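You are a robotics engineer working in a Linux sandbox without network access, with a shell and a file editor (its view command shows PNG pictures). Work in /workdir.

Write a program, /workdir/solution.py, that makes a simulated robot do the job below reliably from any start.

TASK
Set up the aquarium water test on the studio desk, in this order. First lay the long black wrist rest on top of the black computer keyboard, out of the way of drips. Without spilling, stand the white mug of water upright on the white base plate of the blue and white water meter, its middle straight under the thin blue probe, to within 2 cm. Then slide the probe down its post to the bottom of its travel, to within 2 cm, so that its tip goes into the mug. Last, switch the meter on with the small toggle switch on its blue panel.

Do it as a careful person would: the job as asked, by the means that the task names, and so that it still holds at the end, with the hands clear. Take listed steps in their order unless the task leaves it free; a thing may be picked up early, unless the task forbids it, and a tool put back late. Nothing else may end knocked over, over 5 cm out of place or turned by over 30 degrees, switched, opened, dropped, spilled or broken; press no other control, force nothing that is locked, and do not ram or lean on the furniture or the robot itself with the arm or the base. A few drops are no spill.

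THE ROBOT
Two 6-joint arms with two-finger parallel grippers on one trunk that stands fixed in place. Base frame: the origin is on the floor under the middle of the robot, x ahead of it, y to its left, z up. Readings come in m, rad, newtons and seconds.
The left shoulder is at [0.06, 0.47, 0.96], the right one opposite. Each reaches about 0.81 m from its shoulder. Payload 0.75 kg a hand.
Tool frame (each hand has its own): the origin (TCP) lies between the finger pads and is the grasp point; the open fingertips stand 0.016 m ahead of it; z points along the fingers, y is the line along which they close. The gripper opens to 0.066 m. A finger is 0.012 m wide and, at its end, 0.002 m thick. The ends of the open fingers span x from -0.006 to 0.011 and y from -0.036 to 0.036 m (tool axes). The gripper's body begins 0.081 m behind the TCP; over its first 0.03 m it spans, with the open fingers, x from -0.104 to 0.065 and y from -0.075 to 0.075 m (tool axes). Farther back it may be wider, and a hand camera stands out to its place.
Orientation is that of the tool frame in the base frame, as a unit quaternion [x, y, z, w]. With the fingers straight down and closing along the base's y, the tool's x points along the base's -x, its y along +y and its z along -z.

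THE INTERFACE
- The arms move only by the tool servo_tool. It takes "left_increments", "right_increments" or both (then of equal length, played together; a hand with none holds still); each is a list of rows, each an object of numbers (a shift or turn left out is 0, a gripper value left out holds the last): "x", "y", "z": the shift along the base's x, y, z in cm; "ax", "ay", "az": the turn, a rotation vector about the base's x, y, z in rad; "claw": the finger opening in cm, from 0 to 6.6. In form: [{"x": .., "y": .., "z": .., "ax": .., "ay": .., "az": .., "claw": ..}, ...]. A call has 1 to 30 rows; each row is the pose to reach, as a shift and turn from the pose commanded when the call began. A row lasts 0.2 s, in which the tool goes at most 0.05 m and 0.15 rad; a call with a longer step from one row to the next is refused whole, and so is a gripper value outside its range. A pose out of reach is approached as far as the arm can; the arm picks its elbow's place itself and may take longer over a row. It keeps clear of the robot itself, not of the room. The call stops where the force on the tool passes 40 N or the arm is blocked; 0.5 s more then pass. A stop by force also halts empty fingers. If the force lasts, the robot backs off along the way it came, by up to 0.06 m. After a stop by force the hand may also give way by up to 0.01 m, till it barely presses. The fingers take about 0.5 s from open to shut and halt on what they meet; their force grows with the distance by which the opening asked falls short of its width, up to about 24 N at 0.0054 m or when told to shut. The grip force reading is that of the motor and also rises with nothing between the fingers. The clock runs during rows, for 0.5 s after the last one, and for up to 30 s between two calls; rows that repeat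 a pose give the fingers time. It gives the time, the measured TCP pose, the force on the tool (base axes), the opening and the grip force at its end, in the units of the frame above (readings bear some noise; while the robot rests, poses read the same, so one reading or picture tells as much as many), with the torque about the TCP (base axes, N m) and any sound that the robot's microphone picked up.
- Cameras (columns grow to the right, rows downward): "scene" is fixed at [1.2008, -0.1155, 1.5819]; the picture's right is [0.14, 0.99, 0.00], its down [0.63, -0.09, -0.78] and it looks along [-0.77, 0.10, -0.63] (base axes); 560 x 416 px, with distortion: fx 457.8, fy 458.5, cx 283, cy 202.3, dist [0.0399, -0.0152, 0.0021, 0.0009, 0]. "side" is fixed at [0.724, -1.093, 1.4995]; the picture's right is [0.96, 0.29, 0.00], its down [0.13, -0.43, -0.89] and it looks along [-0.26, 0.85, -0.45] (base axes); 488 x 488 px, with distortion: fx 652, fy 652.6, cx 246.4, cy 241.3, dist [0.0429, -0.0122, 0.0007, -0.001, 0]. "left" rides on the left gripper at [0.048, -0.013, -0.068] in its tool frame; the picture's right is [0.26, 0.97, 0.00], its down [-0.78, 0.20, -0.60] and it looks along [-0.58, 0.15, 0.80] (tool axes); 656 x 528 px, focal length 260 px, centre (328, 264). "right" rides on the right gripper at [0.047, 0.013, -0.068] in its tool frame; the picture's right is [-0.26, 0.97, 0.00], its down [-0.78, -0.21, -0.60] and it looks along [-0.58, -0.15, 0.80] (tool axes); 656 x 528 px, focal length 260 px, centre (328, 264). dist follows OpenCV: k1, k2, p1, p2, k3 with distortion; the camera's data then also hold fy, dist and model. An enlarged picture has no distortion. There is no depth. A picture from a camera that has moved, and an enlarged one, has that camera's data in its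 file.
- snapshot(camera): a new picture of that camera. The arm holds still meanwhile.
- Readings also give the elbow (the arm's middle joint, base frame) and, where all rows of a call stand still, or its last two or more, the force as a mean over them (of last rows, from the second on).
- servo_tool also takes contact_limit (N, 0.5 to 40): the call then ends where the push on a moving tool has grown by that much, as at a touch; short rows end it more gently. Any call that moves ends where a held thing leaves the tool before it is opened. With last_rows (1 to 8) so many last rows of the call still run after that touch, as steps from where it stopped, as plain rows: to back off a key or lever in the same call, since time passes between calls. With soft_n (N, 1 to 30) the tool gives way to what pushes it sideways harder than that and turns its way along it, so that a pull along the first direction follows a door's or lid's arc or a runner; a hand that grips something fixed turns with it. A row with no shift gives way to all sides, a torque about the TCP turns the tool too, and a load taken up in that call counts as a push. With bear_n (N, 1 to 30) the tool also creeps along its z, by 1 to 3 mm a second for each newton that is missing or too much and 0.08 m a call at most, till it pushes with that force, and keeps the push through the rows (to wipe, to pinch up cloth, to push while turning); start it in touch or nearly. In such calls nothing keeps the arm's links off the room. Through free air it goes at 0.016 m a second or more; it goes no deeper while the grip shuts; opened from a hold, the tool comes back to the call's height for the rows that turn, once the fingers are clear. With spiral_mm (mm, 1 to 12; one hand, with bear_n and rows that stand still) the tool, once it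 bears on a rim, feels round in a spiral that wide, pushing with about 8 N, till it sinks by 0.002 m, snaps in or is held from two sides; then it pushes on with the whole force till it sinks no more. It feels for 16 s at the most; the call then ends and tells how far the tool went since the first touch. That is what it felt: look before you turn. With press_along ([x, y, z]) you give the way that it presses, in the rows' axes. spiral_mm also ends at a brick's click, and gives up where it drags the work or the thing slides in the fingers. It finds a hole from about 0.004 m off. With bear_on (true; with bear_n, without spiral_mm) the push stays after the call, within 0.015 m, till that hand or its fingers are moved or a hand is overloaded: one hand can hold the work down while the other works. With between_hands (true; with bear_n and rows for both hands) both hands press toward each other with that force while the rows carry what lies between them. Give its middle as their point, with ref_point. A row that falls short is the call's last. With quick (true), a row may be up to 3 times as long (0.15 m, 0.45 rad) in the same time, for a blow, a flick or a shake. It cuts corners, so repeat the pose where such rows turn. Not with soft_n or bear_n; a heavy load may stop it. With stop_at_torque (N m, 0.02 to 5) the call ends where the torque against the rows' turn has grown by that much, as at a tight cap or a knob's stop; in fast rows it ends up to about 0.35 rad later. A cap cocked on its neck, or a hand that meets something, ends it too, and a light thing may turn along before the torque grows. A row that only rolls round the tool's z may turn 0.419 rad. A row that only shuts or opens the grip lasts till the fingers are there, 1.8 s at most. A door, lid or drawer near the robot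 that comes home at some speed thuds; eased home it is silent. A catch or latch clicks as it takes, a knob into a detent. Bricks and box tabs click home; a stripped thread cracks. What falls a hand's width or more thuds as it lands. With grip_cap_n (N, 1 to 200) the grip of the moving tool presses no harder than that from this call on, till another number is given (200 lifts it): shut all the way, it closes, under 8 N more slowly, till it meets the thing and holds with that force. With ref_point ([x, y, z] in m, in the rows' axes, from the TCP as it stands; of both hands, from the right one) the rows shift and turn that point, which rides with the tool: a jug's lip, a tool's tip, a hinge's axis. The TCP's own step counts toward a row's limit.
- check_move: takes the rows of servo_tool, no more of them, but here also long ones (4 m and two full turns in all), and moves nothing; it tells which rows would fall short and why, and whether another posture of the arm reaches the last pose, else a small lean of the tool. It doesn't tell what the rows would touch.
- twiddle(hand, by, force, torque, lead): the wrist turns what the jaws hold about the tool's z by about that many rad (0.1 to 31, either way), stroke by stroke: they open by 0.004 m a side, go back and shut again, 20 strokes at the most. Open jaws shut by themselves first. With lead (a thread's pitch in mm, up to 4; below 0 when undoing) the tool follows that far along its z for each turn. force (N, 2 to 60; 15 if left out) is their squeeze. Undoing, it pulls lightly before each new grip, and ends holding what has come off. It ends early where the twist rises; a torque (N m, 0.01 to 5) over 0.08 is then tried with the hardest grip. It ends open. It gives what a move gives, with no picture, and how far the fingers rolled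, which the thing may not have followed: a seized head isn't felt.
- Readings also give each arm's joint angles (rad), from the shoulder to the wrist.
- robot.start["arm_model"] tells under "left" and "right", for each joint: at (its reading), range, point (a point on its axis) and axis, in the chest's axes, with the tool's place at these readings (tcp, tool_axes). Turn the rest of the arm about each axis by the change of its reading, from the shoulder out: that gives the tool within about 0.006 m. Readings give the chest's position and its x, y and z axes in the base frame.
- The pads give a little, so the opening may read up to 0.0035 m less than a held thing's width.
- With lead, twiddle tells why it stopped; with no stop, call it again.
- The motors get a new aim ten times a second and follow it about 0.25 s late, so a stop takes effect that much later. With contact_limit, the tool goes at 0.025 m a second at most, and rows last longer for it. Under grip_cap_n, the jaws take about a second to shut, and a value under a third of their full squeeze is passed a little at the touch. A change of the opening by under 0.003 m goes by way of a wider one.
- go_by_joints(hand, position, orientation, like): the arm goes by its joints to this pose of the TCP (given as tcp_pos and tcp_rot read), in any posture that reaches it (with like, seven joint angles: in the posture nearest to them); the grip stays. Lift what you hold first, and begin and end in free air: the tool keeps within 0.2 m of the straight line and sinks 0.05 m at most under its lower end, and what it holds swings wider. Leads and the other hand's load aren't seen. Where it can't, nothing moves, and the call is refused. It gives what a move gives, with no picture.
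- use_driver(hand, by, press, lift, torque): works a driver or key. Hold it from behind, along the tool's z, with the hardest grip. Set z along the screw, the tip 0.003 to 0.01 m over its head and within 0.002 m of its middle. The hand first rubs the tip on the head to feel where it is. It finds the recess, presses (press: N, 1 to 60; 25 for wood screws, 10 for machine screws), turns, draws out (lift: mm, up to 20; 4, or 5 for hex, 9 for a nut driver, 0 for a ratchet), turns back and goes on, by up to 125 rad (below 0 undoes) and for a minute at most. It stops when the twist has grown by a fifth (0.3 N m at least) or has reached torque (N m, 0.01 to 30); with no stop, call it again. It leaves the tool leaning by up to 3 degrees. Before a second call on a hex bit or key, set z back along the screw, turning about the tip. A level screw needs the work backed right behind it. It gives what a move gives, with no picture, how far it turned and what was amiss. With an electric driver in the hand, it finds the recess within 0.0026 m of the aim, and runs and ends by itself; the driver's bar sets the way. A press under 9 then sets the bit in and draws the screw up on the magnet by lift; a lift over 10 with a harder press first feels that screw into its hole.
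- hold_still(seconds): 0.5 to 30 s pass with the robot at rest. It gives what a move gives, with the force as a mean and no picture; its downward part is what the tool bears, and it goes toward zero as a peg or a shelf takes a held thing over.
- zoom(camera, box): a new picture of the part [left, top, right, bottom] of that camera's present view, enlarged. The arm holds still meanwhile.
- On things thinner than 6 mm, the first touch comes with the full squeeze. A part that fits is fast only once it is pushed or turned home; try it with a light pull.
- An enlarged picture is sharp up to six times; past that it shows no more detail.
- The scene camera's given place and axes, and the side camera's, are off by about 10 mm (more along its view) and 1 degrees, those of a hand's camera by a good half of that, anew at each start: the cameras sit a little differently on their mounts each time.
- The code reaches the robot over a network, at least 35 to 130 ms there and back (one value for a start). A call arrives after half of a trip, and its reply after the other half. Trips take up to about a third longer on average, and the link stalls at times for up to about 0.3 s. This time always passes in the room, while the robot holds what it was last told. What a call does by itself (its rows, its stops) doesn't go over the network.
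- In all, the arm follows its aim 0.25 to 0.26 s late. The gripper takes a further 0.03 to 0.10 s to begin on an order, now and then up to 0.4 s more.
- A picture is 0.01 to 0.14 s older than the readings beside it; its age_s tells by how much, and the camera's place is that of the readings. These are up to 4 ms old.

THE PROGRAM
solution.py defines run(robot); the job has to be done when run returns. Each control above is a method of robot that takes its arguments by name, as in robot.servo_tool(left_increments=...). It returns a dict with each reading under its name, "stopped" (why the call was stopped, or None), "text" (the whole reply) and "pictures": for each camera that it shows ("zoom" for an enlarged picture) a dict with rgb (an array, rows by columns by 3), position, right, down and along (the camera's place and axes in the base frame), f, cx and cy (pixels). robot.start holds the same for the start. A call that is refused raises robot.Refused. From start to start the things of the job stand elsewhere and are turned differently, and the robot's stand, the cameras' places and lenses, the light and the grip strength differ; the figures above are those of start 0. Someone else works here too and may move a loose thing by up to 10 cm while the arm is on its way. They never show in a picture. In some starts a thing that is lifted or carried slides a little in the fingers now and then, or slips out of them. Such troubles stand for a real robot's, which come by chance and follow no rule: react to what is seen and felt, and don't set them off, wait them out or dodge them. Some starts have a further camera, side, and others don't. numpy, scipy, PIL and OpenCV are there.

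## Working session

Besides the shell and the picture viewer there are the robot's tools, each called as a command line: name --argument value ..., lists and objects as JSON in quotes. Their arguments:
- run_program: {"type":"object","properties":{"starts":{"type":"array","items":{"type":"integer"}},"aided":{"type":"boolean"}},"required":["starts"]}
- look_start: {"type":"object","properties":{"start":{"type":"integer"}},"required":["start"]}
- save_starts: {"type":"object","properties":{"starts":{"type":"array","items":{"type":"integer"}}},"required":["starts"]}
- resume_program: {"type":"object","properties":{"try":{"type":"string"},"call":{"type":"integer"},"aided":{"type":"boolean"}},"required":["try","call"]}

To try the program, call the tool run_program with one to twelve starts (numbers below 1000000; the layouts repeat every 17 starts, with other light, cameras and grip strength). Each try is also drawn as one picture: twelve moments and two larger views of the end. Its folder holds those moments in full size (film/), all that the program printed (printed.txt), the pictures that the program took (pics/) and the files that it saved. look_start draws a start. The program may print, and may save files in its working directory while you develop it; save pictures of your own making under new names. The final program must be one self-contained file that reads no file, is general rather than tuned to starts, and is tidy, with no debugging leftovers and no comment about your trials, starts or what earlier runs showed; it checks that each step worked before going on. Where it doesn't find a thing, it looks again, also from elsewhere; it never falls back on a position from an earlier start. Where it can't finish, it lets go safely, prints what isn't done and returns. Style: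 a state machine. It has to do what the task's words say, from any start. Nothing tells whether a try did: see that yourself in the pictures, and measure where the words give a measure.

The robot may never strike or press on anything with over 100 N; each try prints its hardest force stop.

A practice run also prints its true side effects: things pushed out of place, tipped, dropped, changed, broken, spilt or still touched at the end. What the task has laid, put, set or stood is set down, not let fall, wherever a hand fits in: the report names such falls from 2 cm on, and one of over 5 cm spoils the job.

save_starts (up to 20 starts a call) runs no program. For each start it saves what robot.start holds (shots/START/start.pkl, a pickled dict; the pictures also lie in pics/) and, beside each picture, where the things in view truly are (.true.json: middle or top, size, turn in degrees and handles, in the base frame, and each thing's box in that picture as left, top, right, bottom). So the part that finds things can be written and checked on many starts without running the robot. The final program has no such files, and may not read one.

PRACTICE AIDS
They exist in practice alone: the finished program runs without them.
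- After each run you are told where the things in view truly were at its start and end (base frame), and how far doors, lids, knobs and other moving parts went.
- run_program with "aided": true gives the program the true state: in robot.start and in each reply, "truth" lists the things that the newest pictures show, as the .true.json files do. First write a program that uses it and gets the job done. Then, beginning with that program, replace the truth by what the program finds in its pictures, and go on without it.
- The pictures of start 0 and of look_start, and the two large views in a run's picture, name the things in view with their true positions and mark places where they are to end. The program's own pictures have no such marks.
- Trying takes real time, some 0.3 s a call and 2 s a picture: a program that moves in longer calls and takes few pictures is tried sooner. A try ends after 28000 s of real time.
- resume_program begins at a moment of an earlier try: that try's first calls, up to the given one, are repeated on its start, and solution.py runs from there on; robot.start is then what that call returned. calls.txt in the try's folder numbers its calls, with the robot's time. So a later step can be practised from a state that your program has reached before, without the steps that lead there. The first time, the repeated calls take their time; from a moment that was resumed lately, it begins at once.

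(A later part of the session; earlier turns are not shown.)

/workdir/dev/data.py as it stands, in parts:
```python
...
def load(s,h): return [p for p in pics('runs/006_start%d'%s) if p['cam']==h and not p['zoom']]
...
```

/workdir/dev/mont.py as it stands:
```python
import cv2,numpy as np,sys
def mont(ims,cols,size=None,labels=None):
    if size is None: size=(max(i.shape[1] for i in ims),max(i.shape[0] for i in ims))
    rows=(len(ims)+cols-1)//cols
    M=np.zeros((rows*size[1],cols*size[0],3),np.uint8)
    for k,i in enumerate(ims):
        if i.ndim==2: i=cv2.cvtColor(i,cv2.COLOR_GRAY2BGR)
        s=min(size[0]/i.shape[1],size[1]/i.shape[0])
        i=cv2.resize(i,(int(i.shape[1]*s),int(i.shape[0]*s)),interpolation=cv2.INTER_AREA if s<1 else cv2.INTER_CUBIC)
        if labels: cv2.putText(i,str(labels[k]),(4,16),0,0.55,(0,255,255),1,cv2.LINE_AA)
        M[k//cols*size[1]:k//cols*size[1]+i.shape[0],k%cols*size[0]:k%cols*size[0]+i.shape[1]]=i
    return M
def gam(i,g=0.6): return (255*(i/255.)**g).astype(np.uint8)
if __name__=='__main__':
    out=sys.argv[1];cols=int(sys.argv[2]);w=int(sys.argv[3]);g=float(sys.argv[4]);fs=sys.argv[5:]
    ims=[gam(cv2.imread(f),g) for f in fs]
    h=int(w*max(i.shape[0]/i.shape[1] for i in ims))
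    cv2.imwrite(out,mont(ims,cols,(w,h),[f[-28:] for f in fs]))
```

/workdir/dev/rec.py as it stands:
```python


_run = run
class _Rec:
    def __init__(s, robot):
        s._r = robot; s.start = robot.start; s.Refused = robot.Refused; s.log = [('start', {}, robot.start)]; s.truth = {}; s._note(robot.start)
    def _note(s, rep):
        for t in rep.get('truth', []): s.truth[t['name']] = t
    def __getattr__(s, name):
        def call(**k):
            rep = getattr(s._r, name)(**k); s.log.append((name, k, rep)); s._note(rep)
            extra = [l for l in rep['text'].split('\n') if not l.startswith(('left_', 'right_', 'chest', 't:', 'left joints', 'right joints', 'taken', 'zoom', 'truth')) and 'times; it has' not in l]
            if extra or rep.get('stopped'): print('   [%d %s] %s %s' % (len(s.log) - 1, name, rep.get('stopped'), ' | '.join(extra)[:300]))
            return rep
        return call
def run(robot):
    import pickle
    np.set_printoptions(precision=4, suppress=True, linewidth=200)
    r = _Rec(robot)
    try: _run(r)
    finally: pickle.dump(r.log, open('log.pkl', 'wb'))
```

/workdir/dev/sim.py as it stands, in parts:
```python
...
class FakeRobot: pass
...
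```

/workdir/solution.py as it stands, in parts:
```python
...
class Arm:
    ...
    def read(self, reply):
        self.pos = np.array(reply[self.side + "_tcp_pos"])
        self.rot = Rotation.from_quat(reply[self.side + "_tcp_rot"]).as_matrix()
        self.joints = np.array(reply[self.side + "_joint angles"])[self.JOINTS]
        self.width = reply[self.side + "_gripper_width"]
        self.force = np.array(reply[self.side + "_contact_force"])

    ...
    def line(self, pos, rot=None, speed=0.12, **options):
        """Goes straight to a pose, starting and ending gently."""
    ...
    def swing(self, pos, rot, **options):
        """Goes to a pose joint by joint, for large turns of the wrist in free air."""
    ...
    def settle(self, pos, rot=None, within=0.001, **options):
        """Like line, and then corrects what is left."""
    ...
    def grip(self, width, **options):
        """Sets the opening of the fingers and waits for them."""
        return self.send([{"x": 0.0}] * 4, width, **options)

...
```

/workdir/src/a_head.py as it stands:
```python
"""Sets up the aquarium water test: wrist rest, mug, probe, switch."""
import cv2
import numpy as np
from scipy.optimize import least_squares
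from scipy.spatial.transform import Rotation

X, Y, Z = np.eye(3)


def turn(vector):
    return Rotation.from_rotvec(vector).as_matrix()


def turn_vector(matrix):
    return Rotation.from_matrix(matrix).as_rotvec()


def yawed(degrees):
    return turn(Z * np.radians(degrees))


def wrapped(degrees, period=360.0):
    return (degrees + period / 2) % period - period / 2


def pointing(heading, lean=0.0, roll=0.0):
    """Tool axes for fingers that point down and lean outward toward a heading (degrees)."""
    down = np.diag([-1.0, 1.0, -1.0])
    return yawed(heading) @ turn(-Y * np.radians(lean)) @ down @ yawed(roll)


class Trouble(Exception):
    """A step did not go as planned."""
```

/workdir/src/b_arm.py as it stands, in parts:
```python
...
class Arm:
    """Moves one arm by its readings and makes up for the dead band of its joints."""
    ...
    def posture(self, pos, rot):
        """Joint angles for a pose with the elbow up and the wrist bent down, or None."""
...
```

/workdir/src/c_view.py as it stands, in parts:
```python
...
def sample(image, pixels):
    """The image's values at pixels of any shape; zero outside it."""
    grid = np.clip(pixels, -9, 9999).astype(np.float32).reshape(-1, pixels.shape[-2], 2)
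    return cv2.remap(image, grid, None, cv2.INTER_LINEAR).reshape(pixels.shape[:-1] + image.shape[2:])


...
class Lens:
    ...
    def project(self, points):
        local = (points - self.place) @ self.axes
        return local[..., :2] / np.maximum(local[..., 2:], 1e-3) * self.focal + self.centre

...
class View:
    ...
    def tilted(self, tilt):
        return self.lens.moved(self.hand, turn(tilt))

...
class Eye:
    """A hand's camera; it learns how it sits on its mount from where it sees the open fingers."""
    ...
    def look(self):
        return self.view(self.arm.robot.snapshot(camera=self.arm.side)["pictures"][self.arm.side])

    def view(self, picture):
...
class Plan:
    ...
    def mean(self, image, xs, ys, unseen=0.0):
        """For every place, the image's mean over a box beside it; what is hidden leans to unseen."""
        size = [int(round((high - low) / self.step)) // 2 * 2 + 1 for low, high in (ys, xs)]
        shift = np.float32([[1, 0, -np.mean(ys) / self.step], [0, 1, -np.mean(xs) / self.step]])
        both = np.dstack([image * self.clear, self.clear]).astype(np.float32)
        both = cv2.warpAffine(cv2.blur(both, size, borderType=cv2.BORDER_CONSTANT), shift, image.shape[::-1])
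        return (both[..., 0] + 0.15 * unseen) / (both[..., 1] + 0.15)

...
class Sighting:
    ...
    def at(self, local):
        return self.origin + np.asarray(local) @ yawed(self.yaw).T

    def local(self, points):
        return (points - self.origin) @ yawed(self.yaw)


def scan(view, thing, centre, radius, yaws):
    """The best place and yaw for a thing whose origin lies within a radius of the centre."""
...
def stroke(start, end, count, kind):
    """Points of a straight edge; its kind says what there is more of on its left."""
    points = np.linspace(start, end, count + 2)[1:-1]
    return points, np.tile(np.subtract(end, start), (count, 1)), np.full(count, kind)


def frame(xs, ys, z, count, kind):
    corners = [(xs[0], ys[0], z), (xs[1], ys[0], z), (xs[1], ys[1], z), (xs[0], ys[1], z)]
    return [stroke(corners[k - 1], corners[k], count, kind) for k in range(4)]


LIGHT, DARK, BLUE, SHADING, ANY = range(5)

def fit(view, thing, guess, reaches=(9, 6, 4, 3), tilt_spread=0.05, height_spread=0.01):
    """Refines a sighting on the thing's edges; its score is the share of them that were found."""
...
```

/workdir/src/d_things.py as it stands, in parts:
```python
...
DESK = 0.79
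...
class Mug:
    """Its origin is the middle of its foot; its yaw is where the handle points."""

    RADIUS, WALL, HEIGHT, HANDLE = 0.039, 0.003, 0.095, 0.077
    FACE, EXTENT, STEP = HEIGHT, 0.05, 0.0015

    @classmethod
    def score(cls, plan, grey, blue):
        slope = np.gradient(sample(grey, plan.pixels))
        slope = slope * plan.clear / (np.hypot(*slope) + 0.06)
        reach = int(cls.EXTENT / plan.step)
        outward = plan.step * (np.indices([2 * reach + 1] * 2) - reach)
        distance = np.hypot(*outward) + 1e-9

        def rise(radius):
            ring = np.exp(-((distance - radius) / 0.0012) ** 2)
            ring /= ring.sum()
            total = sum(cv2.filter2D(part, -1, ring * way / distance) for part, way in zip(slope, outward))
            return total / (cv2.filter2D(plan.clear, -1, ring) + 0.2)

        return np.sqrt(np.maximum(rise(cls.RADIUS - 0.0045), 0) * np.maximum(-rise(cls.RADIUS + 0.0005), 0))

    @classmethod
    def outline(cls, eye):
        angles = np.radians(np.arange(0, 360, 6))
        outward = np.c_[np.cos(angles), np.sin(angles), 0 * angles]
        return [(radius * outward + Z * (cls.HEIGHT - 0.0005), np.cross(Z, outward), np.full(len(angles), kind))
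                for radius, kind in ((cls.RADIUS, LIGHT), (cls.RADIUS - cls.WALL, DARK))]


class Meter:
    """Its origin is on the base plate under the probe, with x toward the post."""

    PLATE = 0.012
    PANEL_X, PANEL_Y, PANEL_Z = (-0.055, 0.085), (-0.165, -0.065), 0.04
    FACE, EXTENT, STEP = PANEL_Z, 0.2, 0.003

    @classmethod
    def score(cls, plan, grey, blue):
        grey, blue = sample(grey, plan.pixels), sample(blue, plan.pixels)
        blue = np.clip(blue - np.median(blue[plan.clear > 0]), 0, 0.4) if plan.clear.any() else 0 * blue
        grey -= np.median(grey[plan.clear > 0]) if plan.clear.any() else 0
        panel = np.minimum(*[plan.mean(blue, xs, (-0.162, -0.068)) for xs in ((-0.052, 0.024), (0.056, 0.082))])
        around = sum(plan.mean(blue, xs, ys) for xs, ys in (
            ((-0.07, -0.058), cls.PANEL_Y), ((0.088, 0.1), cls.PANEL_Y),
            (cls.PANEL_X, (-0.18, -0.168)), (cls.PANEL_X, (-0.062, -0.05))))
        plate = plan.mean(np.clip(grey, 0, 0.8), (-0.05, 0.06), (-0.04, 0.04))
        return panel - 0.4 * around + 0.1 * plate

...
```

View /workdir/dev/m1.png

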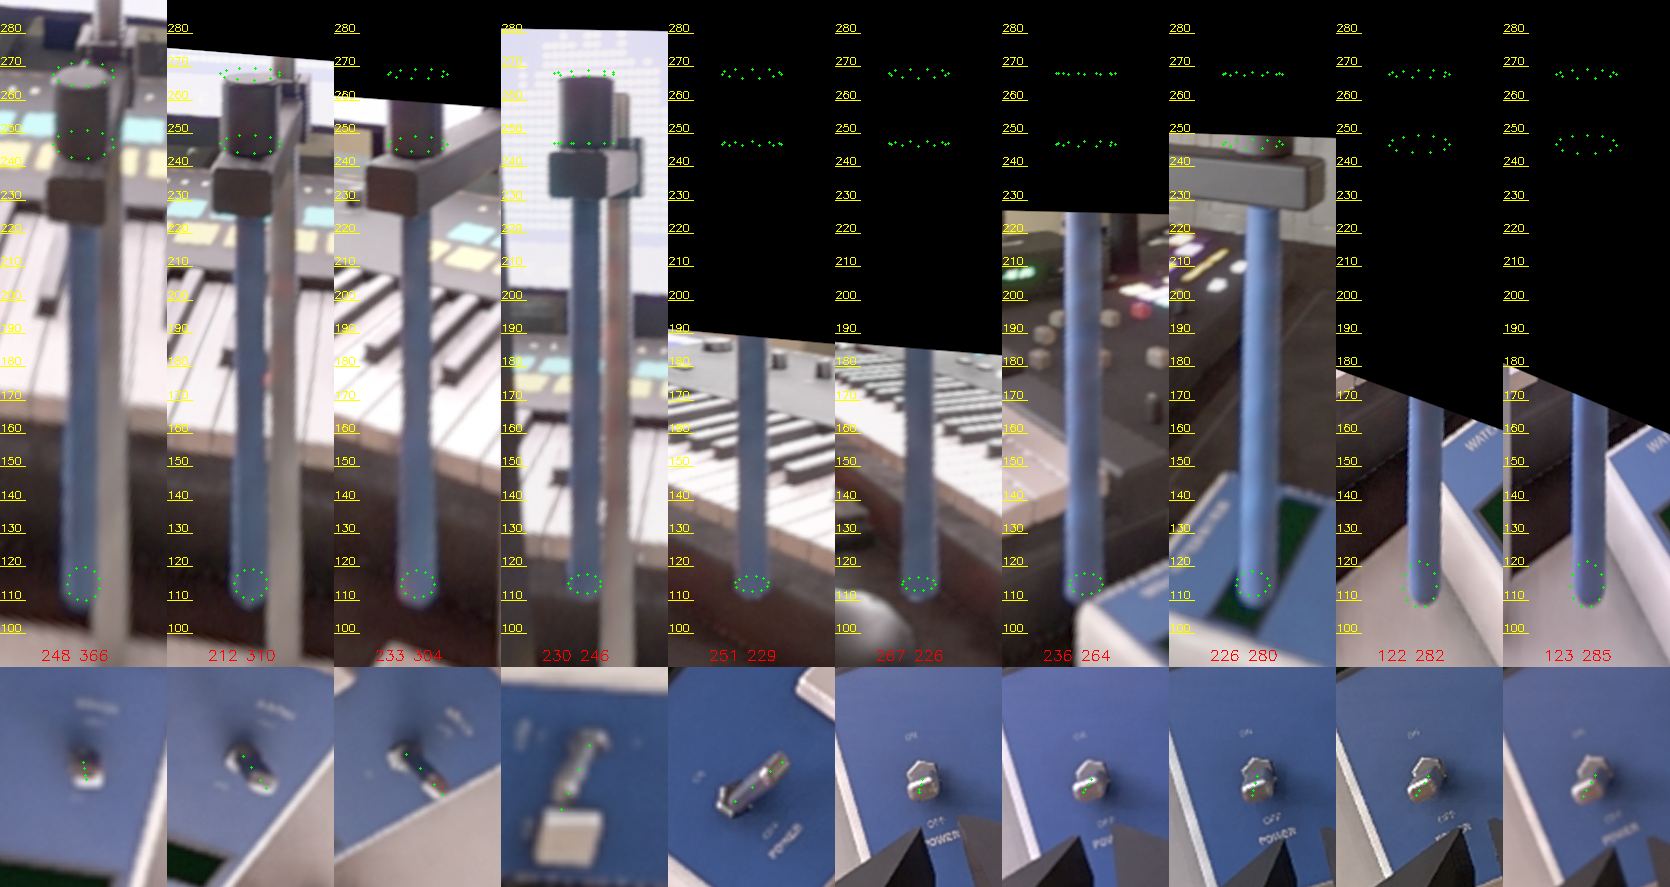

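```bash
cd /workdir; cat > dev/an24.py <<'E'
from sim import *
r=FakeRobot();r.start=pickle.load(open('shots/0/start.pkl','rb'));a=Arm(r,'right');l=Arm(r,'left')
def hand(w):
    P=[]
    def box(x,y,z,n=9): P.append(np.stack(np.meshgrid(np.linspace(*x,n),np.linspace(*y,n),np.linspace(*z,n)),-1).reshape(-1,3))
    for s in(1,-1):
        for z in np.linspace(.017,-.045,20):
            t=(.017-z)/.062;box((-.002-.022*t,.008+.012*t),(s*(w/2+.006*t),s*(w/2+.002+.028*t)),(z,z),5)
        box((-.02,.027),(s*(w/2+.006),s*(w/2+.042)),(-.06,-.044));box((-.02,.02),(s*(w/2+.006),s*(w/2+.042)),(-.081,-.06))
    box((-.025,.025),(-.075,.075),(-.11,-.081),15);box((-.104,0),(-.025,.025),(-.14,-.081),15);box((.03,.065),(-.003,.03),(-.11,-.066))
    return np.concatenate(P)
def cyl(P,c,rad,z0,z1): return np.hypot(np.maximum(np.hypot(*(P[:,:2]-c).T)-rad,0),np.maximum(np.maximum(z0-P[:,2],P[:,2]-z1),0)).min()
def bx(P,lo,hi): return np.linalg.norm(np.maximum(np.maximum(np.array(lo)-P,P-np.array(hi)),0),axis=1).min()
d=lambda h:yawed(h)@X
if __name__=='__main__':
  for lean in(35,40,45,50):
    for h in(-25,-35,-45):
        axis=.0095*d(40)+.006*d(130);G=axis+.037*d(h+90)+Z*(.095-.004);R=pointing(h,lean,180);o=''
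        for w,up in((.006,.006),(.03,0),(.03,.03)):
            P=G+Z*up+hand(w)@R.T;o+=' probe %2.0f arm %2.0f low %3.0f|'%(cyl(P,[0,0],.005,.112,.24)*1e3,bx(P,(-.018,-.01,.23),(.095,.01,.268))*1e3,P[:,2].min()*1e3)
        js=[a.posture(G+[sx,sy,.802],R) for sx in(.52,.57) for sy in(-.196,-.296)]
        print(lean,h,o,[None if j is None else j[[3,4,5]].round(1).tolist() for j in js])
  for lean in(35,45):
    print(lean,[(x,y,(lambda j:None if j is None else j[[2,3,4,5]].round(1).tolist())(a.posture(np.array([x,y,.881]),pointing(15,lean,180)))) for x in(.36,.47,.55) for y in(-.3,-.15,.06,.15)])
  for p in([.30,-.15,1.12],[.30,-.05,1.12],[.33,-.2,1.15],[.28,-.25,1.1]): print(p,a.posture(np.array(p),pointing(15,35,180)),a.posture(np.array(p),pointing(15,45,180)))
E
python3 dev/an24.py
```

```text
35 -25  probe  1 arm 13 low  82| probe  0 arm 16 low  76| probe  0 arm  6 low 106| [[-0.6, 1.1, -1.7], [-0.7, 0.9, -1.7], [-0.6, 1.2, -1.8], [-0.6, 0.9, -1.8]]
35 -35  probe  2 arm 13 low  82| probe  1 arm 17 low  76| probe  1 arm  5 low 106| [[-0.6, 1.3, -1.6], [-0.7, 1.0, -1.6], [-0.6, 1.4, -1.7], [-0.6, 1.1, -1.7]]
35 -45  probe  4 arm 14 low  82| probe  3 arm 17 low  76| probe  3 arm  4 low 106| [[-0.6, 1.4, -1.5], [-0.7, 1.2, -1.5], None, [-0.6, 1.2, -1.6]]
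40 -25  probe  5 arm 17 low  83| probe  4 arm 20 low  77| probe  4 arm  9 low 107| [[-0.8, 1.1, -1.6], [-0.8, 0.9, -1.6], [-0.7, 1.1, -1.7], [-0.8, 0.9, -1.7]]
40 -35  probe  6 arm 20 low  83| probe  6 arm 23 low  77| probe  6 arm  9 low 107| [[-0.7, 1.3, -1.5], [-0.8, 1.0, -1.5], [-0.7, 1.3, -1.7], [-0.8, 1.1, -1.6]]
40 -45  probe  8 arm 21 low  83| probe  8 arm 24 low  77| probe  8 arm  9 low 107| [[-0.7, 1.4, -1.4], [-0.8, 1.2, -1.4], None, [-0.7, 1.2, -1.5]]
45 -25  probe  9 arm 23 low  81| probe  8 arm 26 low  75| probe  8 arm 13 low 105| [[-0.9, 1.1, -1.5], [-1.0, 0.9, -1.4], [-0.8, 1.1, -1.6], [-0.9, 0.9, -1.6]]
45 -35  probe 11 arm 26 low  81| probe 10 arm 29 low  75| probe 10 arm 14 low 105| [[-0.8, 1.3, -1.4], [-0.9, 1.0, -1.4], [-0.8, 1.3, -1.6], [-0.9, 1.0, -1.5]]
45 -45  probe 12 arm 28 low  81| probe 11 arm 32 low  75| probe 11 arm 14 low 105| [[-0.8, 1.4, -1.4], [-0.9, 1.2, -1.3], None, [-0.8, 1.2, -1.5]]
50 -25  probe 13 arm 30 low  69| probe 11 arm 34 low  63| probe 11 arm 17 low  93| [[-1.0, 1.1, -1.4], [-1.1, 0.9, -1.3], [-0.9, 1.1, -1.5], [-1.1, 0.9, -1.4]]
50 -35  probe 15 arm 33 low  69| probe 12 arm 36 low  63| probe 12 arm 19 low  93| [[-0.9, 1.3, -1.4], [-1.0, 1.0, -1.3], [-0.9, 1.3, -1.5], [-1.0, 1.1, -1.4]]
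50 -45  probe 17 arm 35 low  69| probe 12 arm 39 low  63| probe 12 arm 20 low  93| [[-0.9, 1.5, -1.4], [-1.0, 1.2, -1.2], None, [-0.9, 1.2, -1.4]]
35 [(0.36, -0.3, [2.5, -0.9, 0.3, -1.9]), (0.36, -0.15, [2.1, -0.8, 0.5, -1.7]), (0.36, 0.06, [1.1, -0.6, 1.0, -1.9]), (0.36, 0.15, None), (0.47, -0.3, [2.1, -0.4, 0.3, -2.6]), (0.47, -0.15, [1.8, -0.6, 0.5, -2.2]), (0.47, 0.06, [0.7, -0.5, 1.1, -2.2]), (0.47, 0.15, None), (0.55, -0.3, [1.8, -0.2, 0.3, -2.9]), (0.55, -0.15, [1.5, -0.4, 0.6, -2.5]), (0.55, 0.06, None), (0.55, 0.15, None)]
45 [(0.36, -0.3, [2.6, -1.9, 0.3, -0.9]), (0.36, -0.15, [2.2, -1.3, 0.5, -1.2]), (0.36, 0.06, [1.3, -0.9, 0.9, -1.7]), (0.36, 0.15, None), (0.47, -0.3, [2.3, -1.9, 0.1, -1.1]), (0.47, -0.15, [1.9, -1.2, 0.4, -1.6]), (0.47, 0.06, [0.9, -0.7, 0.9, -2.0]), (0.47, 0.15, None), (0.55, -0.3, [2.0, -0.9, 0.1, -2.1]), (0.55, -0.15, [1.6, -0.9, 0.4, -2.0]), (0.55, 0.06, None), (0.55, 0.15, None)]
[0.3, -0.15, 1.12] [ 1.152  -0.1356  1.6451 -0.4886  1.255  -2.1881] [ 1.2208 -0.1899  1.776  -0.691   1.1404 -2.0215]
[0.3, -0.05, 1.12] [ 1.2511  0.1857  1.252  -0.5122  1.3653 -2.1342] [ 1.3073  0.1283  1.4047 -0.705   1.2366 -1.9868]
[0.33, -0.2, 1.15] [ 0.9857 -0.2213  1.6317 -0.4091  1.2724 -2.3895] [ 1.0514 -0.2936  1.7746 -0.5912  1.123  -2.2408]
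[0.28, -0.25, 1.1] [ 1.0498 -0.4618  2.004  -0.4559  1.1794 -2.2693] [ 1.1437 -0.5231  2.1217 -0.6669  1.0822 -2.0796]
```

```bash
cd /workdir; cat > dev/an25.py <<'E'
from an24 import *
def clear(P,low=0): return min(cyl(P,[0,0],.005,.112-low,.24-low),bx(P,(-.018,-.01,.23-low),(.095,.01,.268-low)),cyl(P,[.083,0],.007,0,.27),bx(P,(-.06,-.17,0),(.09,-.06,.04)))
print('set-down: clearance mm for headings',list(range(-110,41,15)))
for side in(1,-1):
  for lean in(15,25,35,45):
    o=[]
    for h in range(-110,41,15):
        G=np.array([-.04,.04,.085])+.0375*d(h+90*side);R=pointing(h,lean,180)
        o.append(int(1e3*min(clear(G+Z*up+hand(w)@R.T) for w,up in((.006,.01),(.03,0),(.03,.04)))))
    print(side,lean,o)
print('push')
for lean in(25,35,45):
    for h in(-45,-35):
        R=pointing(h,lean,180);tip=np.array([.008,0,.018]);axis=.0095*d(40);G=axis-.030*d(h)+Z*.02-R@tip;P=G+hand(.05)@R.T
        up=P[P[:,2]>.035]
        print(lean,h,'probe',round(clear(P)*1e3),'mug above 35mm',round(cyl(up,axis[:2],.039,0,.095)*1e3,1),'rim zone',round(cyl(P[P[:,2]>.06],axis[:2],.039,0,.095)*1e3,1),'low',round(P[:,2].min()*1e3),'housing',round(P[-3375-729:-729,2].min()*1e3),
          [(lambda j:None if j is None else j[[2,3,4,5]].round(1).tolist())(a.posture(G+[sx,sy,.802]+e,R)) for sx,sy,e in((.52,-.296,0),(.57,-.196,0),(.57,-.196,-.08*d(h)))])
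print('knob')
for lean in(25,35):
    for h in(-20,0,15):
        R=pointing(h,lean,180);print(lean,h,[(lambda j:None if j is None else j[[2,3,4,5]].round(1).tolist())(a.posture(np.array([sx,sy,.802+z]),R)) for sx,sy in((.52,-.296),(.57,-.296),(.57,-.196)) for z in(.26,.155)])
print('toggle')
for lean in(20,30,40):
    for h in(-10,0,10):
        R=pointing(h,lean,180);o=[]
        for x in(-.04,-.005):
            G=np.array([x,-.09,.057])-R@tip;P=G+hand(.003)@R.T;hp=np.linspace(.039,.077,9)[:,None]*d(-140)[:2]+axis[:2]
            o+=[round(1e3*min(cyl(P,[0,0],.005,0,.14),bx(P,(-.018,-.01,.127),(.095,.01,.165)))),round(1e3*cyl(P,axis[:2],.039,0,.095)),round(1e3*min(cyl(P,q,.007,.02,.08) for q in hp))]
        print(lean,h,o,[(lambda j:None if j is None else j[[2,3,4,5]].round(1).tolist())(a.posture(G+[sx,sy,.802],R)) for sx,sy in((.52,-.296),(.57,-.296),(.57,-.196))])
import json,glob
for s in range(17):
    T={}
    for f in glob.glob('shots/%d/pics/*.true.json'%s):
        q=json.load(open(f))
        for t in (q if isinstance(q,list) else q['things']): T[t['name']]=t
    S=np.array(T['water meter sample stand']['top']);m=np.array(T['mug']['centre'])+[0,.019,0];print(s,m[:2].round(2),(m-S)[:2].round(2),end='; ')
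E
python3 dev/an25.py
```

```text
set-down: clearance mm for headings [-110, -95, -80, -65, -50, -35, -20, -5, 10, 25, 40]
1 15 [0, 0, 0, 0, 5, 13, 23, 25, 17, 7, 0]
1 25 [0, 1, 9, 12, 16, 22, 28, 35, 32, 23, 13]
1 35 [2, 16, 22, 25, 27, 30, 34, 38, 39, 35, 27]
1 45 [1, 15, 25, 30, 36, 42, 44, 45, 46, 41, 35]
-1 15 [18, 27, 29, 33, 23, 9, 0, 0, 0, 0, 0]
-1 25 [31, 33, 37, 42, 32, 21, 11, 2, 0, 0, 0]
-1 35 [36, 41, 46, 48, 40, 32, 23, 15, 6, 0, 0]
-1 45 [42, 48, 54, 48, 41, 34, 28, 24, 11, 0, 0]
push
25 -45 probe 8 mug above 35mm 4.5 rim zone 10.8 low 17 housing 62 [[1.6, -0.5, 1.0, -1.4], [0.9, -0.5, 1.3, -1.5], [0.9, -0.4, 1.4, -1.4]]
25 -35 probe 6 mug above 35mm 4.5 rim zone 10.8 low 17 housing 62 [[1.7, -0.6, 0.9, -1.6], [1.1, -0.5, 1.1, -1.6], [1.2, -0.5, 1.2, -1.5]]
35 -45 probe 26 mug above 35mm 6.8 rim zone 17.3 low 15 housing 37 [[1.6, -0.7, 1.0, -1.2], [0.9, -0.6, 1.3, -1.4], [0.9, -0.6, 1.4, -1.3]]
35 -35 probe 24 mug above 35mm 6.8 rim zone 17.3 low 15 housing 37 [[1.7, -0.8, 0.9, -1.3], [1.2, -0.7, 1.1, -1.5], [1.2, -0.7, 1.2, -1.3]]
45 -45 probe 43 mug above 35mm 10.8 rim zone 24.7 low 11 housing 11 [[1.6, -0.9, 1.1, -1.1], [0.9, -0.8, 1.3, -1.3], [0.9, -0.8, 1.5, -1.2]]
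45 -35 probe 42 mug above 35mm 10.8 rim zone 24.7 low 11 housing 11 [[1.8, -1.0, 0.9, -1.1], [1.2, -0.9, 1.1, -1.3], [1.2, -0.8, 1.2, -1.2]]
knob
25 -20 [[1.3, -0.3, 1.3, -2.3], [1.6, -0.4, 1.0, -2.1], [1.0, -0.3, 1.4, -2.3], [1.3, -0.4, 1.1, -2.2], [0.5, -0.4, 1.6, -2.3], [1.0, -0.4, 1.2, -2.1]]
25 0 [[1.4, -0.2, 1.2, -2.7], [1.7, -0.2, 0.8, -2.6], [1.1, -0.2, 1.2, -2.7], [1.4, -0.2, 0.9, -2.7], [0.8, -0.2, 1.4, -2.6], [1.2, -0.3, 1.1, -2.5]]
25 15 [[1.4, -0.1, 1.1, -3.0], [1.7, -0.1, 0.8, -3.0], None, None, [0.9, -0.1, 1.3, -2.9], [1.2, -0.1, 1.0, -2.8]]
35 -20 [[1.5, -0.5, 1.1, -2.1], [1.7, -0.6, 0.9, -1.9], [1.2, -0.5, 1.2, -2.2], [1.5, -0.6, 0.9, -2.0], [0.8, -0.5, 1.4, -2.1], [1.2, -0.6, 1.1, -1.9]]
35 0 [[1.6, -0.3, 0.9, -2.6], [1.8, -0.4, 0.6, -2.4], [1.4, -0.3, 1.0, -2.6], [1.6, -0.4, 0.7, -2.5], [1.1, -0.4, 1.1, -2.5], [1.4, -0.5, 0.8, -2.3]]
35 15 [[1.6, -0.1, 0.9, -3.0], [1.8, -0.1, 0.5, -2.9], None, [1.6, -0.1, 0.6, -3.0], [1.1, -0.2, 1.0, -2.8], [1.4, -0.3, 0.7, -2.7]]
toggle
20 -10 [27, 39, 19, 2, 26, 17] [[1.9, -0.2, 0.7, -2.5], [1.7, -0.2, 0.7, -2.6], [1.5, -0.3, 0.8, -2.4]]
20 0 [40, 43, 23, 7, 30, 20] [[1.9, -0.1, 0.6, -2.8], [1.7, -0.1, 0.7, -2.9], [1.6, -0.2, 0.8, -2.6]]
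20 10 [50, 48, 25, 20, 33, 26] [None, None, [1.6, -0.1, 0.8, -2.9]]
30 -10 [43, 43, 19, 8, 26, 9] [[2.0, -0.5, 0.5, -2.2], [1.8, -0.5, 0.5, -2.4], [1.7, -0.5, 0.7, -2.1]]
30 0 [52, 49, 23, 22, 32, 16] [[2.1, -0.3, 0.4, -2.6], [1.9, -0.3, 0.4, -2.7], [1.7, -0.4, 0.6, -2.4]]
30 10 [60, 56, 25, 36, 37, 21] [None, None, [1.7, -0.2, 0.5, -2.7]]
40 -10 [52, 47, 18, 24, 26, 4] [[2.2, -1.2, 0.3, -1.5], [2.0, -1.0, 0.3, -1.8], [1.8, -0.9, 0.5, -1.7]]
40 0 [61, 55, 23, 38, 34, 10] [[2.2, -1.2, 0.2, -1.7], [2.0, -0.9, 0.2, -2.1], [1.9, -0.9, 0.4, -1.9]]
40 10 [69, 63, 26, 47, 40, 18] [[2.2, -0.2, 0.0, -2.9], None, [1.9, -0.7, 0.2, -2.2]]
0 [ 0.47 -0.13] [-0.1   0.17]; 1 [ 0.38 -0.18] [-0.14  0.02]; 2 [ 0.39 -0.18] [-0.13  0.12]; 3 [0.38 0.01] [-0.14  0.21]; 4 [ 0.4  -0.01] [-0.12  0.24]; 5 [ 0.38 -0.12] [-0.14  0.12]; 6 [ 0.4  -0.14] [-0.12  0.11]; 7 [ 0.42 -0.19] [-0.15  0.1 ]; 8 [ 0.43 -0.11] [-0.14  0.14]; 9 [ 0.38 -0.18] [-0.14  0.07]; 10 [ 0.39 -0.05] [-0.13  0.2 ]; 11 [ 0.38 -0.15] [-0.14  0.1 ]; 12 [ 0.45 -0.22] [-0.12  0.02]; 13 [ 0.4  -0.08] [-0.12  0.12]; 14 [ 0.39 -0.22] [-0.13  0.07]; 15 [ 0.45 -0.12] [-0.12  0.18]; 16 [ 0.38 -0.01] [-0.14  0.24]; 
```

```bash
cd /workdir; python3 - <<'E'
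s=open('src/d_things.py').read()
a=s.index("    @classmethod\n    def outline(cls, eye):\n        def level")
s=s[:a]+'''    @classmethod
    def outline(cls, eye):
        front, left = (-0.012 if facing else -0.0025 for facing in (eye[0] < -0.065, eye[1] > 0.065))
        return [*frame((-0.0537, 0.0833), (-0.1641, -0.0665), 0.039, 16, BLUE),
                *frame((0.0305, 0.0494), (-0.1587, -0.0721), 0.039, 10, DARK),
                stroke((-0.0653, 0.06, front), (-0.0653, -0.06, front), 20, LIGHT),
                stroke((0.09, 0.0653, left), (-0.06, 0.0653, left), 20, LIGHT),
                stroke((0.0946, -0.04, -0.002), (0.0946, 0.06, -0.002), 12, LIGHT),
                *rod(eye, 0 * X, 0.0042, (0.12, 0.19), 10, BLUE),
                *rod(eye, 0.083 * X, 0.0068, (0.01, 0.12), 8, ANY)]
'''
s=s.replace('''        return [(radius * outward + Z * (cls.HEIGHT - 0.0005), np.cross(Z, outward), np.full(len(angles), kind))
                for radius, kind in ((cls.RADIUS, LIGHT), (cls.RADIUS - cls.WALL, DARK))]
''','''        return [(radius * outward + Z * (cls.HEIGHT - 0.0005), np.cross(Z, outward), np.full(len(angles), kind))
                for radius, kind in ((cls.RADIUS, LIGHT), (cls.RADIUS - cls.WALL, DARK))]

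    @classmethod
    def handle(cls, view, mug):
        """Where the handle points, and how clearly it shows."""
        yaws = np.arange(-180.0, 180.0, 3.0)
        outward = np.array([toward(yaw) for yaw in yaws])[:, None]
        spine = mug.origin + outward * np.linspace(0.047, 0.066, 8)[:, None] + Z * 0.075
        pixels = [view.tilted(mug.tilt).project(spine + side * np.cross(Z, outward))
                  for side in (-0.004, 0.004, -0.012, 0.012)]
        grey = np.array([sample(view.grey, part) for part in pixels])
        clear = np.min([sample(view.clear, part) for part in pixels], 0) > 0.99
        score = np.min(np.tanh((grey[:2] - grey[2:]) / 0.3) * clear, 0).mean(1)
        score = (score + np.roll(score, 1) + np.roll(score, -1)) / 3
        return yaws[score.argmax()], score.max()

    @classmethod
    def hull(cls, mug):
        ring = np.array([cls.RADIUS * toward(yaw) for yaw in range(0, 360, 30)] + [cls.HANDLE * X])
        return mug.at(np.r_[ring, ring + Z * cls.HEIGHT])
''')
open('src/d_things.py','w').write(s)
s=open('src/c_view.py').read()
s=s.replace('''LIGHT, DARK, BLUE''','''def rod(eye, foot, radius, heights, count, kind):
    """The two sides of an upright rod."""
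    beside = np.cross(Z, eye - foot)
    beside *= radius / np.linalg.norm(beside)
    low, high = foot + Z * heights[0], foot + Z * heights[1]
    return [stroke(high - beside, low - beside, count, kind), stroke(low + beside, high + beside, count, kind)]


LIGHT, DARK, BLUE''')
open('src/c_view.py','w').write(s)
s=open('src/a_head.py').read()
s=s.replace('''def wrapped(''','''def toward(degrees):
    return np.array([np.cos(np.radians(degrees)), np.sin(np.radians(degrees)), 0.0])


def bearing(vector):
    return np.degrees(np.arctan2(vector[1], vector[0]))


def apart(first, second):
    """The level distance between two points."""
    return np.hypot(*(first - second)[:2])


def wrapped(''')
open('src/a_head.py','w').write(s)
E
cat > dev/t3.py <<'E'


def note(*a): print(*[np.round(x,4) if isinstance(x,(float,np.ndarray)) else x for x in a])
def tr(robot,name,key='centre'): return np.array(robot.truth[name][key])
def run(robot):
    l=Arm(robot,'left');le=Eye(l);a=Arm(robot,'right');ae=Eye(a)
    # rest
    l.swing(np.array([.36,.34,1.13]),pointing(0));v=le.look()
    rest=scan(v,WristRest,np.array([.48,.33,DESK]),.28,np.arange(50,131,2.))
    l.swing(np.array([.47,.33,1.13]),pointing(0));v=le.look()
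    kb=scan(v,Keyboard,np.array([.55,.33,DESK]),.22,np.arange(60,121,2.));note('survey',rest.score,kb.score)
    l.swing(kb.origin+[-.03,-.03,.19],pointing(kb.yaw,-10));v=le.look()
    kb=scan(v,Keyboard,kb.origin,.05,kb.yaw+np.arange(-8,8.1,1.));note('kb',kb.score,kb.origin-tr(robot,'computer keyboard'),kb.yaw)
    l.line(rest.origin+Z*.14,pointing(rest.yaw,-10));v=le.look()
    rest=scan(v,WristRest,rest.origin,.05,rest.yaw+np.arange(-10,11,2.));rest=fit(v,WristRest,rest)
    for h in (.075,.045):
        l.settle(rest.origin+Z*h,turn(-rest.tilt)@pointing(rest.yaw,-10));rest=fit(le.look(),WristRest,rest,(6,4,3),.03,.005);note('rest',rest.score,rest.local(l.pos),np.degrees(rest.tilt))
    l.settle(rest.origin+Z*.021,speed=.04,within=.002);note('down',rest.local(l.pos),l.force);le.look()
    l.grip(0);note('width',l.width);p0=l.pos;R0=l.rot
    l.line(p0+Z*.042,speed=.06);le.look();note('lifted',l.pos-p0,l.width,robot.truth['wrist rest'])
    goal=kb.origin.copy();goal[2]=p0[2]+.042;R=yawed(kb.yaw-rest.yaw)@R0
    l.settle(goal,R,within=.003,speed=.08);le.look()
    l.settle(goal-Z*.026,R,within=.002,speed=.04);le.look();note('laid',l.pos-p0,l.force,robot.truth['wrist rest'])
    l.grip(.066);l.line(l.pos+Z*.03,speed=.05);l.line(l.pos+Z*.09);le.look()
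    l.line(l.pos+[-.02,-.05,.08]);le.look()
    l.swing(np.array([.47,.33,1.13]),pointing(0));le.look()
    l.swing(np.array([.33,.47,1.13]),pointing(20))
    # mug
    a.swing(np.array([.31,-.15,1.12]),pointing(10,35,180));v=ae.look()
    mug=scan(v,Mug,np.array([.45,-.12,DESK]),.27,[0.]);sc=mug.score;mug=fit(v,Mug,mug,(4,3,2),.02,.005);mug.yaw,hs=Mug.handle(v,mug);note('mug',sc,mug.yaw,hs)
    a.line(np.array([.39,-.24,1.15]),pointing(0,35,180));v=ae.look()
    m=scan(v,Meter,np.array([.55,-.25,.802]),.2,np.arange(-30,31,3.));m=fit(v,Meter,m,(12,8,5,3,2));S=tr(robot,'water meter sample stand','top');note('meter',m.score,m.origin-S,np.degrees(m.tilt),m.yaw)
    h1=15;R=turn(-m.tilt)@pointing(h1,25,180);G=lambda:mug.origin+.0375*toward(h1+90)+Z*Mug.HEIGHT
    a.line(G()+Z*.13-.03*toward(h1),R);v=ae.look();y=mug.yaw
    mug=scan(v,Mug,mug.origin,.06,[0.]);mug.tilt=m.tilt;mug=fit(v,Mug,mug,(4,3,2),.01,.005);note('mug',mug.score,mug.origin-tr(robot,'mug')-[0,.019,-.0475])
    a.line(G()+Z*.04,R);mug=fit(ae.look(),Mug,mug,(6,4,3),.01,.005);note('mug',mug.score,mug.origin-tr(robot,'mug')-[0,.019,-.0475])
    a.settle(G()-Z*.012,R,within=.002,speed=.05,claw=.04);ae.look()
    a.grip(0);ae.look();p0=a.pos;R0=a.rot;note('width',a.width,G()-p0,robot.truth['mug'])
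    a.settle(p0+Z*.02,R0,within=.003,speed=.04);ae.look();note('lifted',a.pos-p0,a.width,robot.truth['mug'])
    d=-50;goal=m.at([-.04,.04,0]);T=goal+yawed(d)@(p0-mug.origin);R=yawed(d)@R0
    a.settle(T+Z*.01,R,within=.003,speed=.06);ae.look();note('over',a.pos-T,a.width,robot.truth['mug'])
    a.line(T-Z*.002,R,speed=.03);note(a.pos-T,a.force);a.line(T-Z*.003,R,speed=.03);ae.look();note('down',a.pos-T,a.force,robot.truth['mug'])
    a.grip(.03);ae.look();note('open',a.pos-T,robot.truth['mug']);a.line(a.pos+Z*.05-.01*toward(-35),speed=.05)
    LOOK=lambda:a.line(m.at([-.10,.07,.22]),pointing(-35,35,180),claw=.066)
    LOOK();v=ae.look();m=fit(v,Meter,m,(12,8,5,3,2),.03,.005);note('meter',m.score,m.origin-S,np.degrees(m.tilt),m.yaw)
    mug=scan(v,Mug,goal,.06,[0.]);mug.tilt=m.tilt;mug.origin[2]=m.origin[2];mug=fit(v,Mug,mug,(8,5,3,2),.003,.002);mug.yaw,hs=Mug.handle(v,mug);note('mug',mug.score,m.local(mug.origin),mug.yaw,hs,tr(robot,'mug')-S)
    aim=m.origin-.0095*toward(mug.yaw);h=bearing(aim-mug.origin);R=pointing(h,35,180);tip=R@[.008,0,.018];R=turn(-m.tilt)@R
    P=lambda c,back:c-(.0335+back)*toward(h)+Z*.02-tip
    a.line(P(mug.origin,.02)+Z*.1,R,claw=.04);a.settle(P(mug.origin,.015),R,within=.002,speed=.08);ae.look()
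    a.settle(P(aim,0),R,within=.0015,speed=.03);ae.look();note('pushed',a.pos-P(aim,0),a.force,robot.truth['mug'])
    a.line(P(aim,.03)+Z*.01,speed=.05);a.line(P(aim,.05)+Z*.1);LOOK();v=ae.look()
    m=fit(v,Meter,m,(12,8,5,3,2),.03,.005);note('meter',m.score,m.origin-S,np.degrees(m.tilt),m.yaw)
    mug=scan(v,Mug,aim,.06,[0.]);mug.tilt=m.tilt;mug.origin[2]=m.origin[2];mug=fit(v,Mug,mug,(8,5,3,2),.003,.002);mug.yaw,hs=Mug.handle(v,mug);note('mug',mug.score,m.local(mug.origin),mug.yaw,hs,tr(robot,'mug')-S)
    # probe
    R=turn(-m.tilt)@pointing(-10,35,180)
    a.line(m.at([-.10,.02,.30]),R);ae.look();a.line(m.at([-.05,.009,.30]),R);ae.look()
    a.settle(m.at([-.008,0,.263]),R,within=.0015,speed=.05,claw=.04);ae.look();a.grip(0);note('knob',a.width,m.local(a.pos));ae.look();p0=a.pos
    for k in range(1,6):
        a.line(p0-Z*min(.105,.035*k),R,speed=.04);note(a.pos-p0,a.force,a.width);ae.look();note(robot.truth['water meter probe']['now'])
    a.grip(.04);a.line(a.pos+[-.04,0,.04],speed=.05);a.line(m.at([-.10,0,.24]));ae.look();LOOK();ae.look()
    # toggle
    R=pointing(0,27,180);tip=R@[.008,0,.018];R=turn(-m.tilt)@R
    a.line(m.at([-.12,0,.22]),R);a.line(m.at([-.07,-.10,.17]),R);ae.look()
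    a.line(m.at([-.05,-.09,.10])-tip,R,claw=.003);v=ae.look();m=fit(v,Meter,m,(12,8,5,3,2),.03,.005);note('meter',m.score,m.origin-S,np.degrees(m.tilt),m.yaw)
    a.settle(m.at([-.04,-.09,.056])-tip,R,speed=.05);ae.look()
    for x in(-.018,-.012,-.007):
        a.line(m.at([x,-.09,.056])-tip,R,speed=.03);ae.look();note(m.local(a.pos+tip),a.force,robot.truth['water meter power switch']['now'])
    a.line(m.at([-.04,-.09,.07])-tip,R,speed=.05);a.line(m.at([-.07,-.10,.17]),R);a.grip(.066);ae.look()
    a.line(m.at([-.15,-.10,.3]),R)
E
cat src/*.py dev/t3.py dev/rec.py > solution.py; python3 -c "import ast;ast.parse(open('solution.py').read())"
```

```text
(no output)
```

run_program --starts '[8]' --aided true

```text
start 8: the program crashed; ended at 42 s after 34 calls; force stops 0; side effects: none; picture: runs/007_start8/film.png
truly, at the start (base frame, m): wrist rest middle [0.515, 0.33, 0.798], turned -89.0 degrees; computer keyboard middle [0.625, 0.322, 0.801], turned -89.0 degrees; mug middle [0.427, -0.126, 0.837], turned -90.0 degrees; water meter sample stand top [0.57, -0.246, 0.802], turned -90.0 degrees; water meter probe middle [0.598, -0.246, 1.03], slid to 0.0011 (shut 0.0, open 0.103); water meter power switch middle [0.55, -0.336, 0.854], turned to -0.0 degrees (shut 0.0, open 50.0); stage piano a sharp one key middle [0.377, 0.462, 0.736], turned to -0.0 degrees (shut 0.0, open 3.0); stage piano g sharp one key middle [0.377, 0.488, 0.736], turned to -0.0 degrees (shut 0.0, open 3.0); stage piano a one key middle [0.339, 0.476, 0.728], turned to -0.0 degrees (shut 0.0, open 3.0); stage piano f sharp one key middle [0.377, 0.515, 0.736], turned to -0.0 degrees (shut 0.0, open 3.0); stage piano b one key middle [0.34, 0.451, 0.728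], turned to -0.0 degrees (shut 0.0, open 3.0); stage piano c sharp two key middle [0.377, 0.42, 0.736], turned to -0.0 degrees (shut 0.0, open 3.0); stage piano g one key middle [0.339, 0.501, 0.728], turned to -0.0 degrees (shut 0.0, open 3.0); stage piano c two key middle [0.341, 0.432, 0.728], turned to -0.0 degrees (shut 0.0, open 3.0); stage piano f one key middle [0.34, 0.526, 0.728], turned to -0.0 degrees (shut 0.0, open 3.0); stage piano d sharp two key middle [0.377, 0.392, 0.736], turned to -0.0 degrees (shut 0.0, open 3.0)
truly, at the end (base frame, m): wrist rest middle [0.616, 0.323, 0.815], turned -89.0 degrees; computer keyboard middle [0.631, 0.321, 0.801], turned -90.0 degrees; mug middle [0.427, -0.126, 0.837], turned -90.0 degrees; water meter sample stand top [0.57, -0.246, 0.802], turned -90.0 degrees; water meter probe middle [0.598, -0.246, 1.03], slid to 0.0011 (shut 0.0, open 0.103); water meter power switch middle [0.55, -0.336, 0.854], turned to -0.0 degrees (shut 0.0, open 50.0); computer keyboard space bar key middle [0.575, 0.396, 0.806], slid to -0.0 (shut 0.0, open 0.002); workstation b two key middle [0.778, 0.324, 0.854], turned to -0.0 degrees (shut 0.0, open 3.0); workstation c three key middle [0.779, 0.305, 0.854], turned to -0.0 degrees (shut 0.0, open 3.0); workstation a two key middle [0.777, 0.349, 0.854], turned to -0.0 degrees (shut 0.0, open 3.0); workstation d three key middle [0.779, 0.279, 0.854], turned to -0.0 degrees (shut 0.0, open 3.0); workstation g two key middle [0.777, 0.374, 0.854], turned to -0.0 degrees (shut 0.0, open 3.0); workstation e three key middle [0.779, 0.254, 0.854], turned to -0.0 degrees (shut 0.0, open 3.0); computer keyboard r key middle [0.64, 0.449, 0.806], slid to 0.0004 (shut 0.0, open 0.002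); workstation f two key middle [0.778, 0.399, 0.854], turned to -0.0 degrees (shut 0.0, open 3.0); workstation f three key middle [0.778, 0.235, 0.854], turned to -0.0 degrees (shut 0.0, open 3.0)
truly, parts that move: water meter probe slides from 0 (shut) to 103 (open) mm: 1.1 at the start, 1.1 to 1.1 on the way, 1.1 at the end; water meter power switch turns from 0 (shut) to 50 (open) degrees: -0 at the start, -0 to -0 on the way, -0 at the end; stage piano a sharp one key turns from 0 (shut) to 3 (open) degrees: -0 at the start, -0 to -0 on the way, -0 at the end; stage piano g sharp one key turns from 0 (shut) to 3 (open) degrees: -0 at the start, -0 to -0 on the way, -0 at the end; stage piano a one key turns from 0 (shut) to 3 (open) degrees: -0 at the start, -0 to -0 on the way, -0 at the end; stage piano f sharp one key turns from 0 (shut) to 3 (open) degrees: -0 at the start, -0 to -0 on the way, -0 at the end; stage piano b one key turns from 0 (shut) to 3 (open) degrees: -0 at the start, -0 to -0 on the way, -0 at the end; stage piano c sharp two key turns from 0 (shut) to 3 (open) degrees: -0 at the start, -0 to -0 on the way, -0 at the end
survey 0.36463743 0.27000704
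kb 0.2506569 [-0.0095  0.0015 -0.011 ] 93.0
rest 1.0 [ 0.0001 -0.0009  0.0765] [ 0.5087 -2.8758  0.    ]
rest 0.975 [-0.0027 -0.0004  0.0455] [ 0.7601 -3.1753  0.    ]
down [0.0003 0.0002 0.0177] [ 7.4 -0.7 16.7]
width 0.0597
lifted [-0.006   0.0028  0.0291] 0.0597 {'name': 'wrist rest', 'centre': [0.51, 0.334, 0.827], 'size': [0.42, 0.06, 0.016], 'yaw': -89.0, 'tilt': 2, 'foot_top_z': [0.816, 0.839]}
laid [ 0.1006 -0.0076  0.0173] [-23.9   5.1   1.8] {'name': 'wrist rest', 'centre': [0.616, 0.323, 0.815], 'size': [0.42, 0.06, 0.016], 'yaw': -89.0, 'tilt': 0, 'foot_top_z': [0.807, 0.824]}
Traceback (most recent call last):
  File "solution.py", line 659, in run
    try: _run(r)
         ~~~~^^^
  File "solution.py", line 595, in run
    l.line(l.pos+[-.02,-.05,.08]);le.look()
    ~~~~~~^^^^^^^^^^^^^^^^^^^^^^^
  File "solution.py", line 124, in line
    raise Trouble(f"the {self.side} hand cannot reach {np.round(pos, 3)}")
<run_path>.Trouble: the left hand cannot reach [0.6   0.27  1.017]
```

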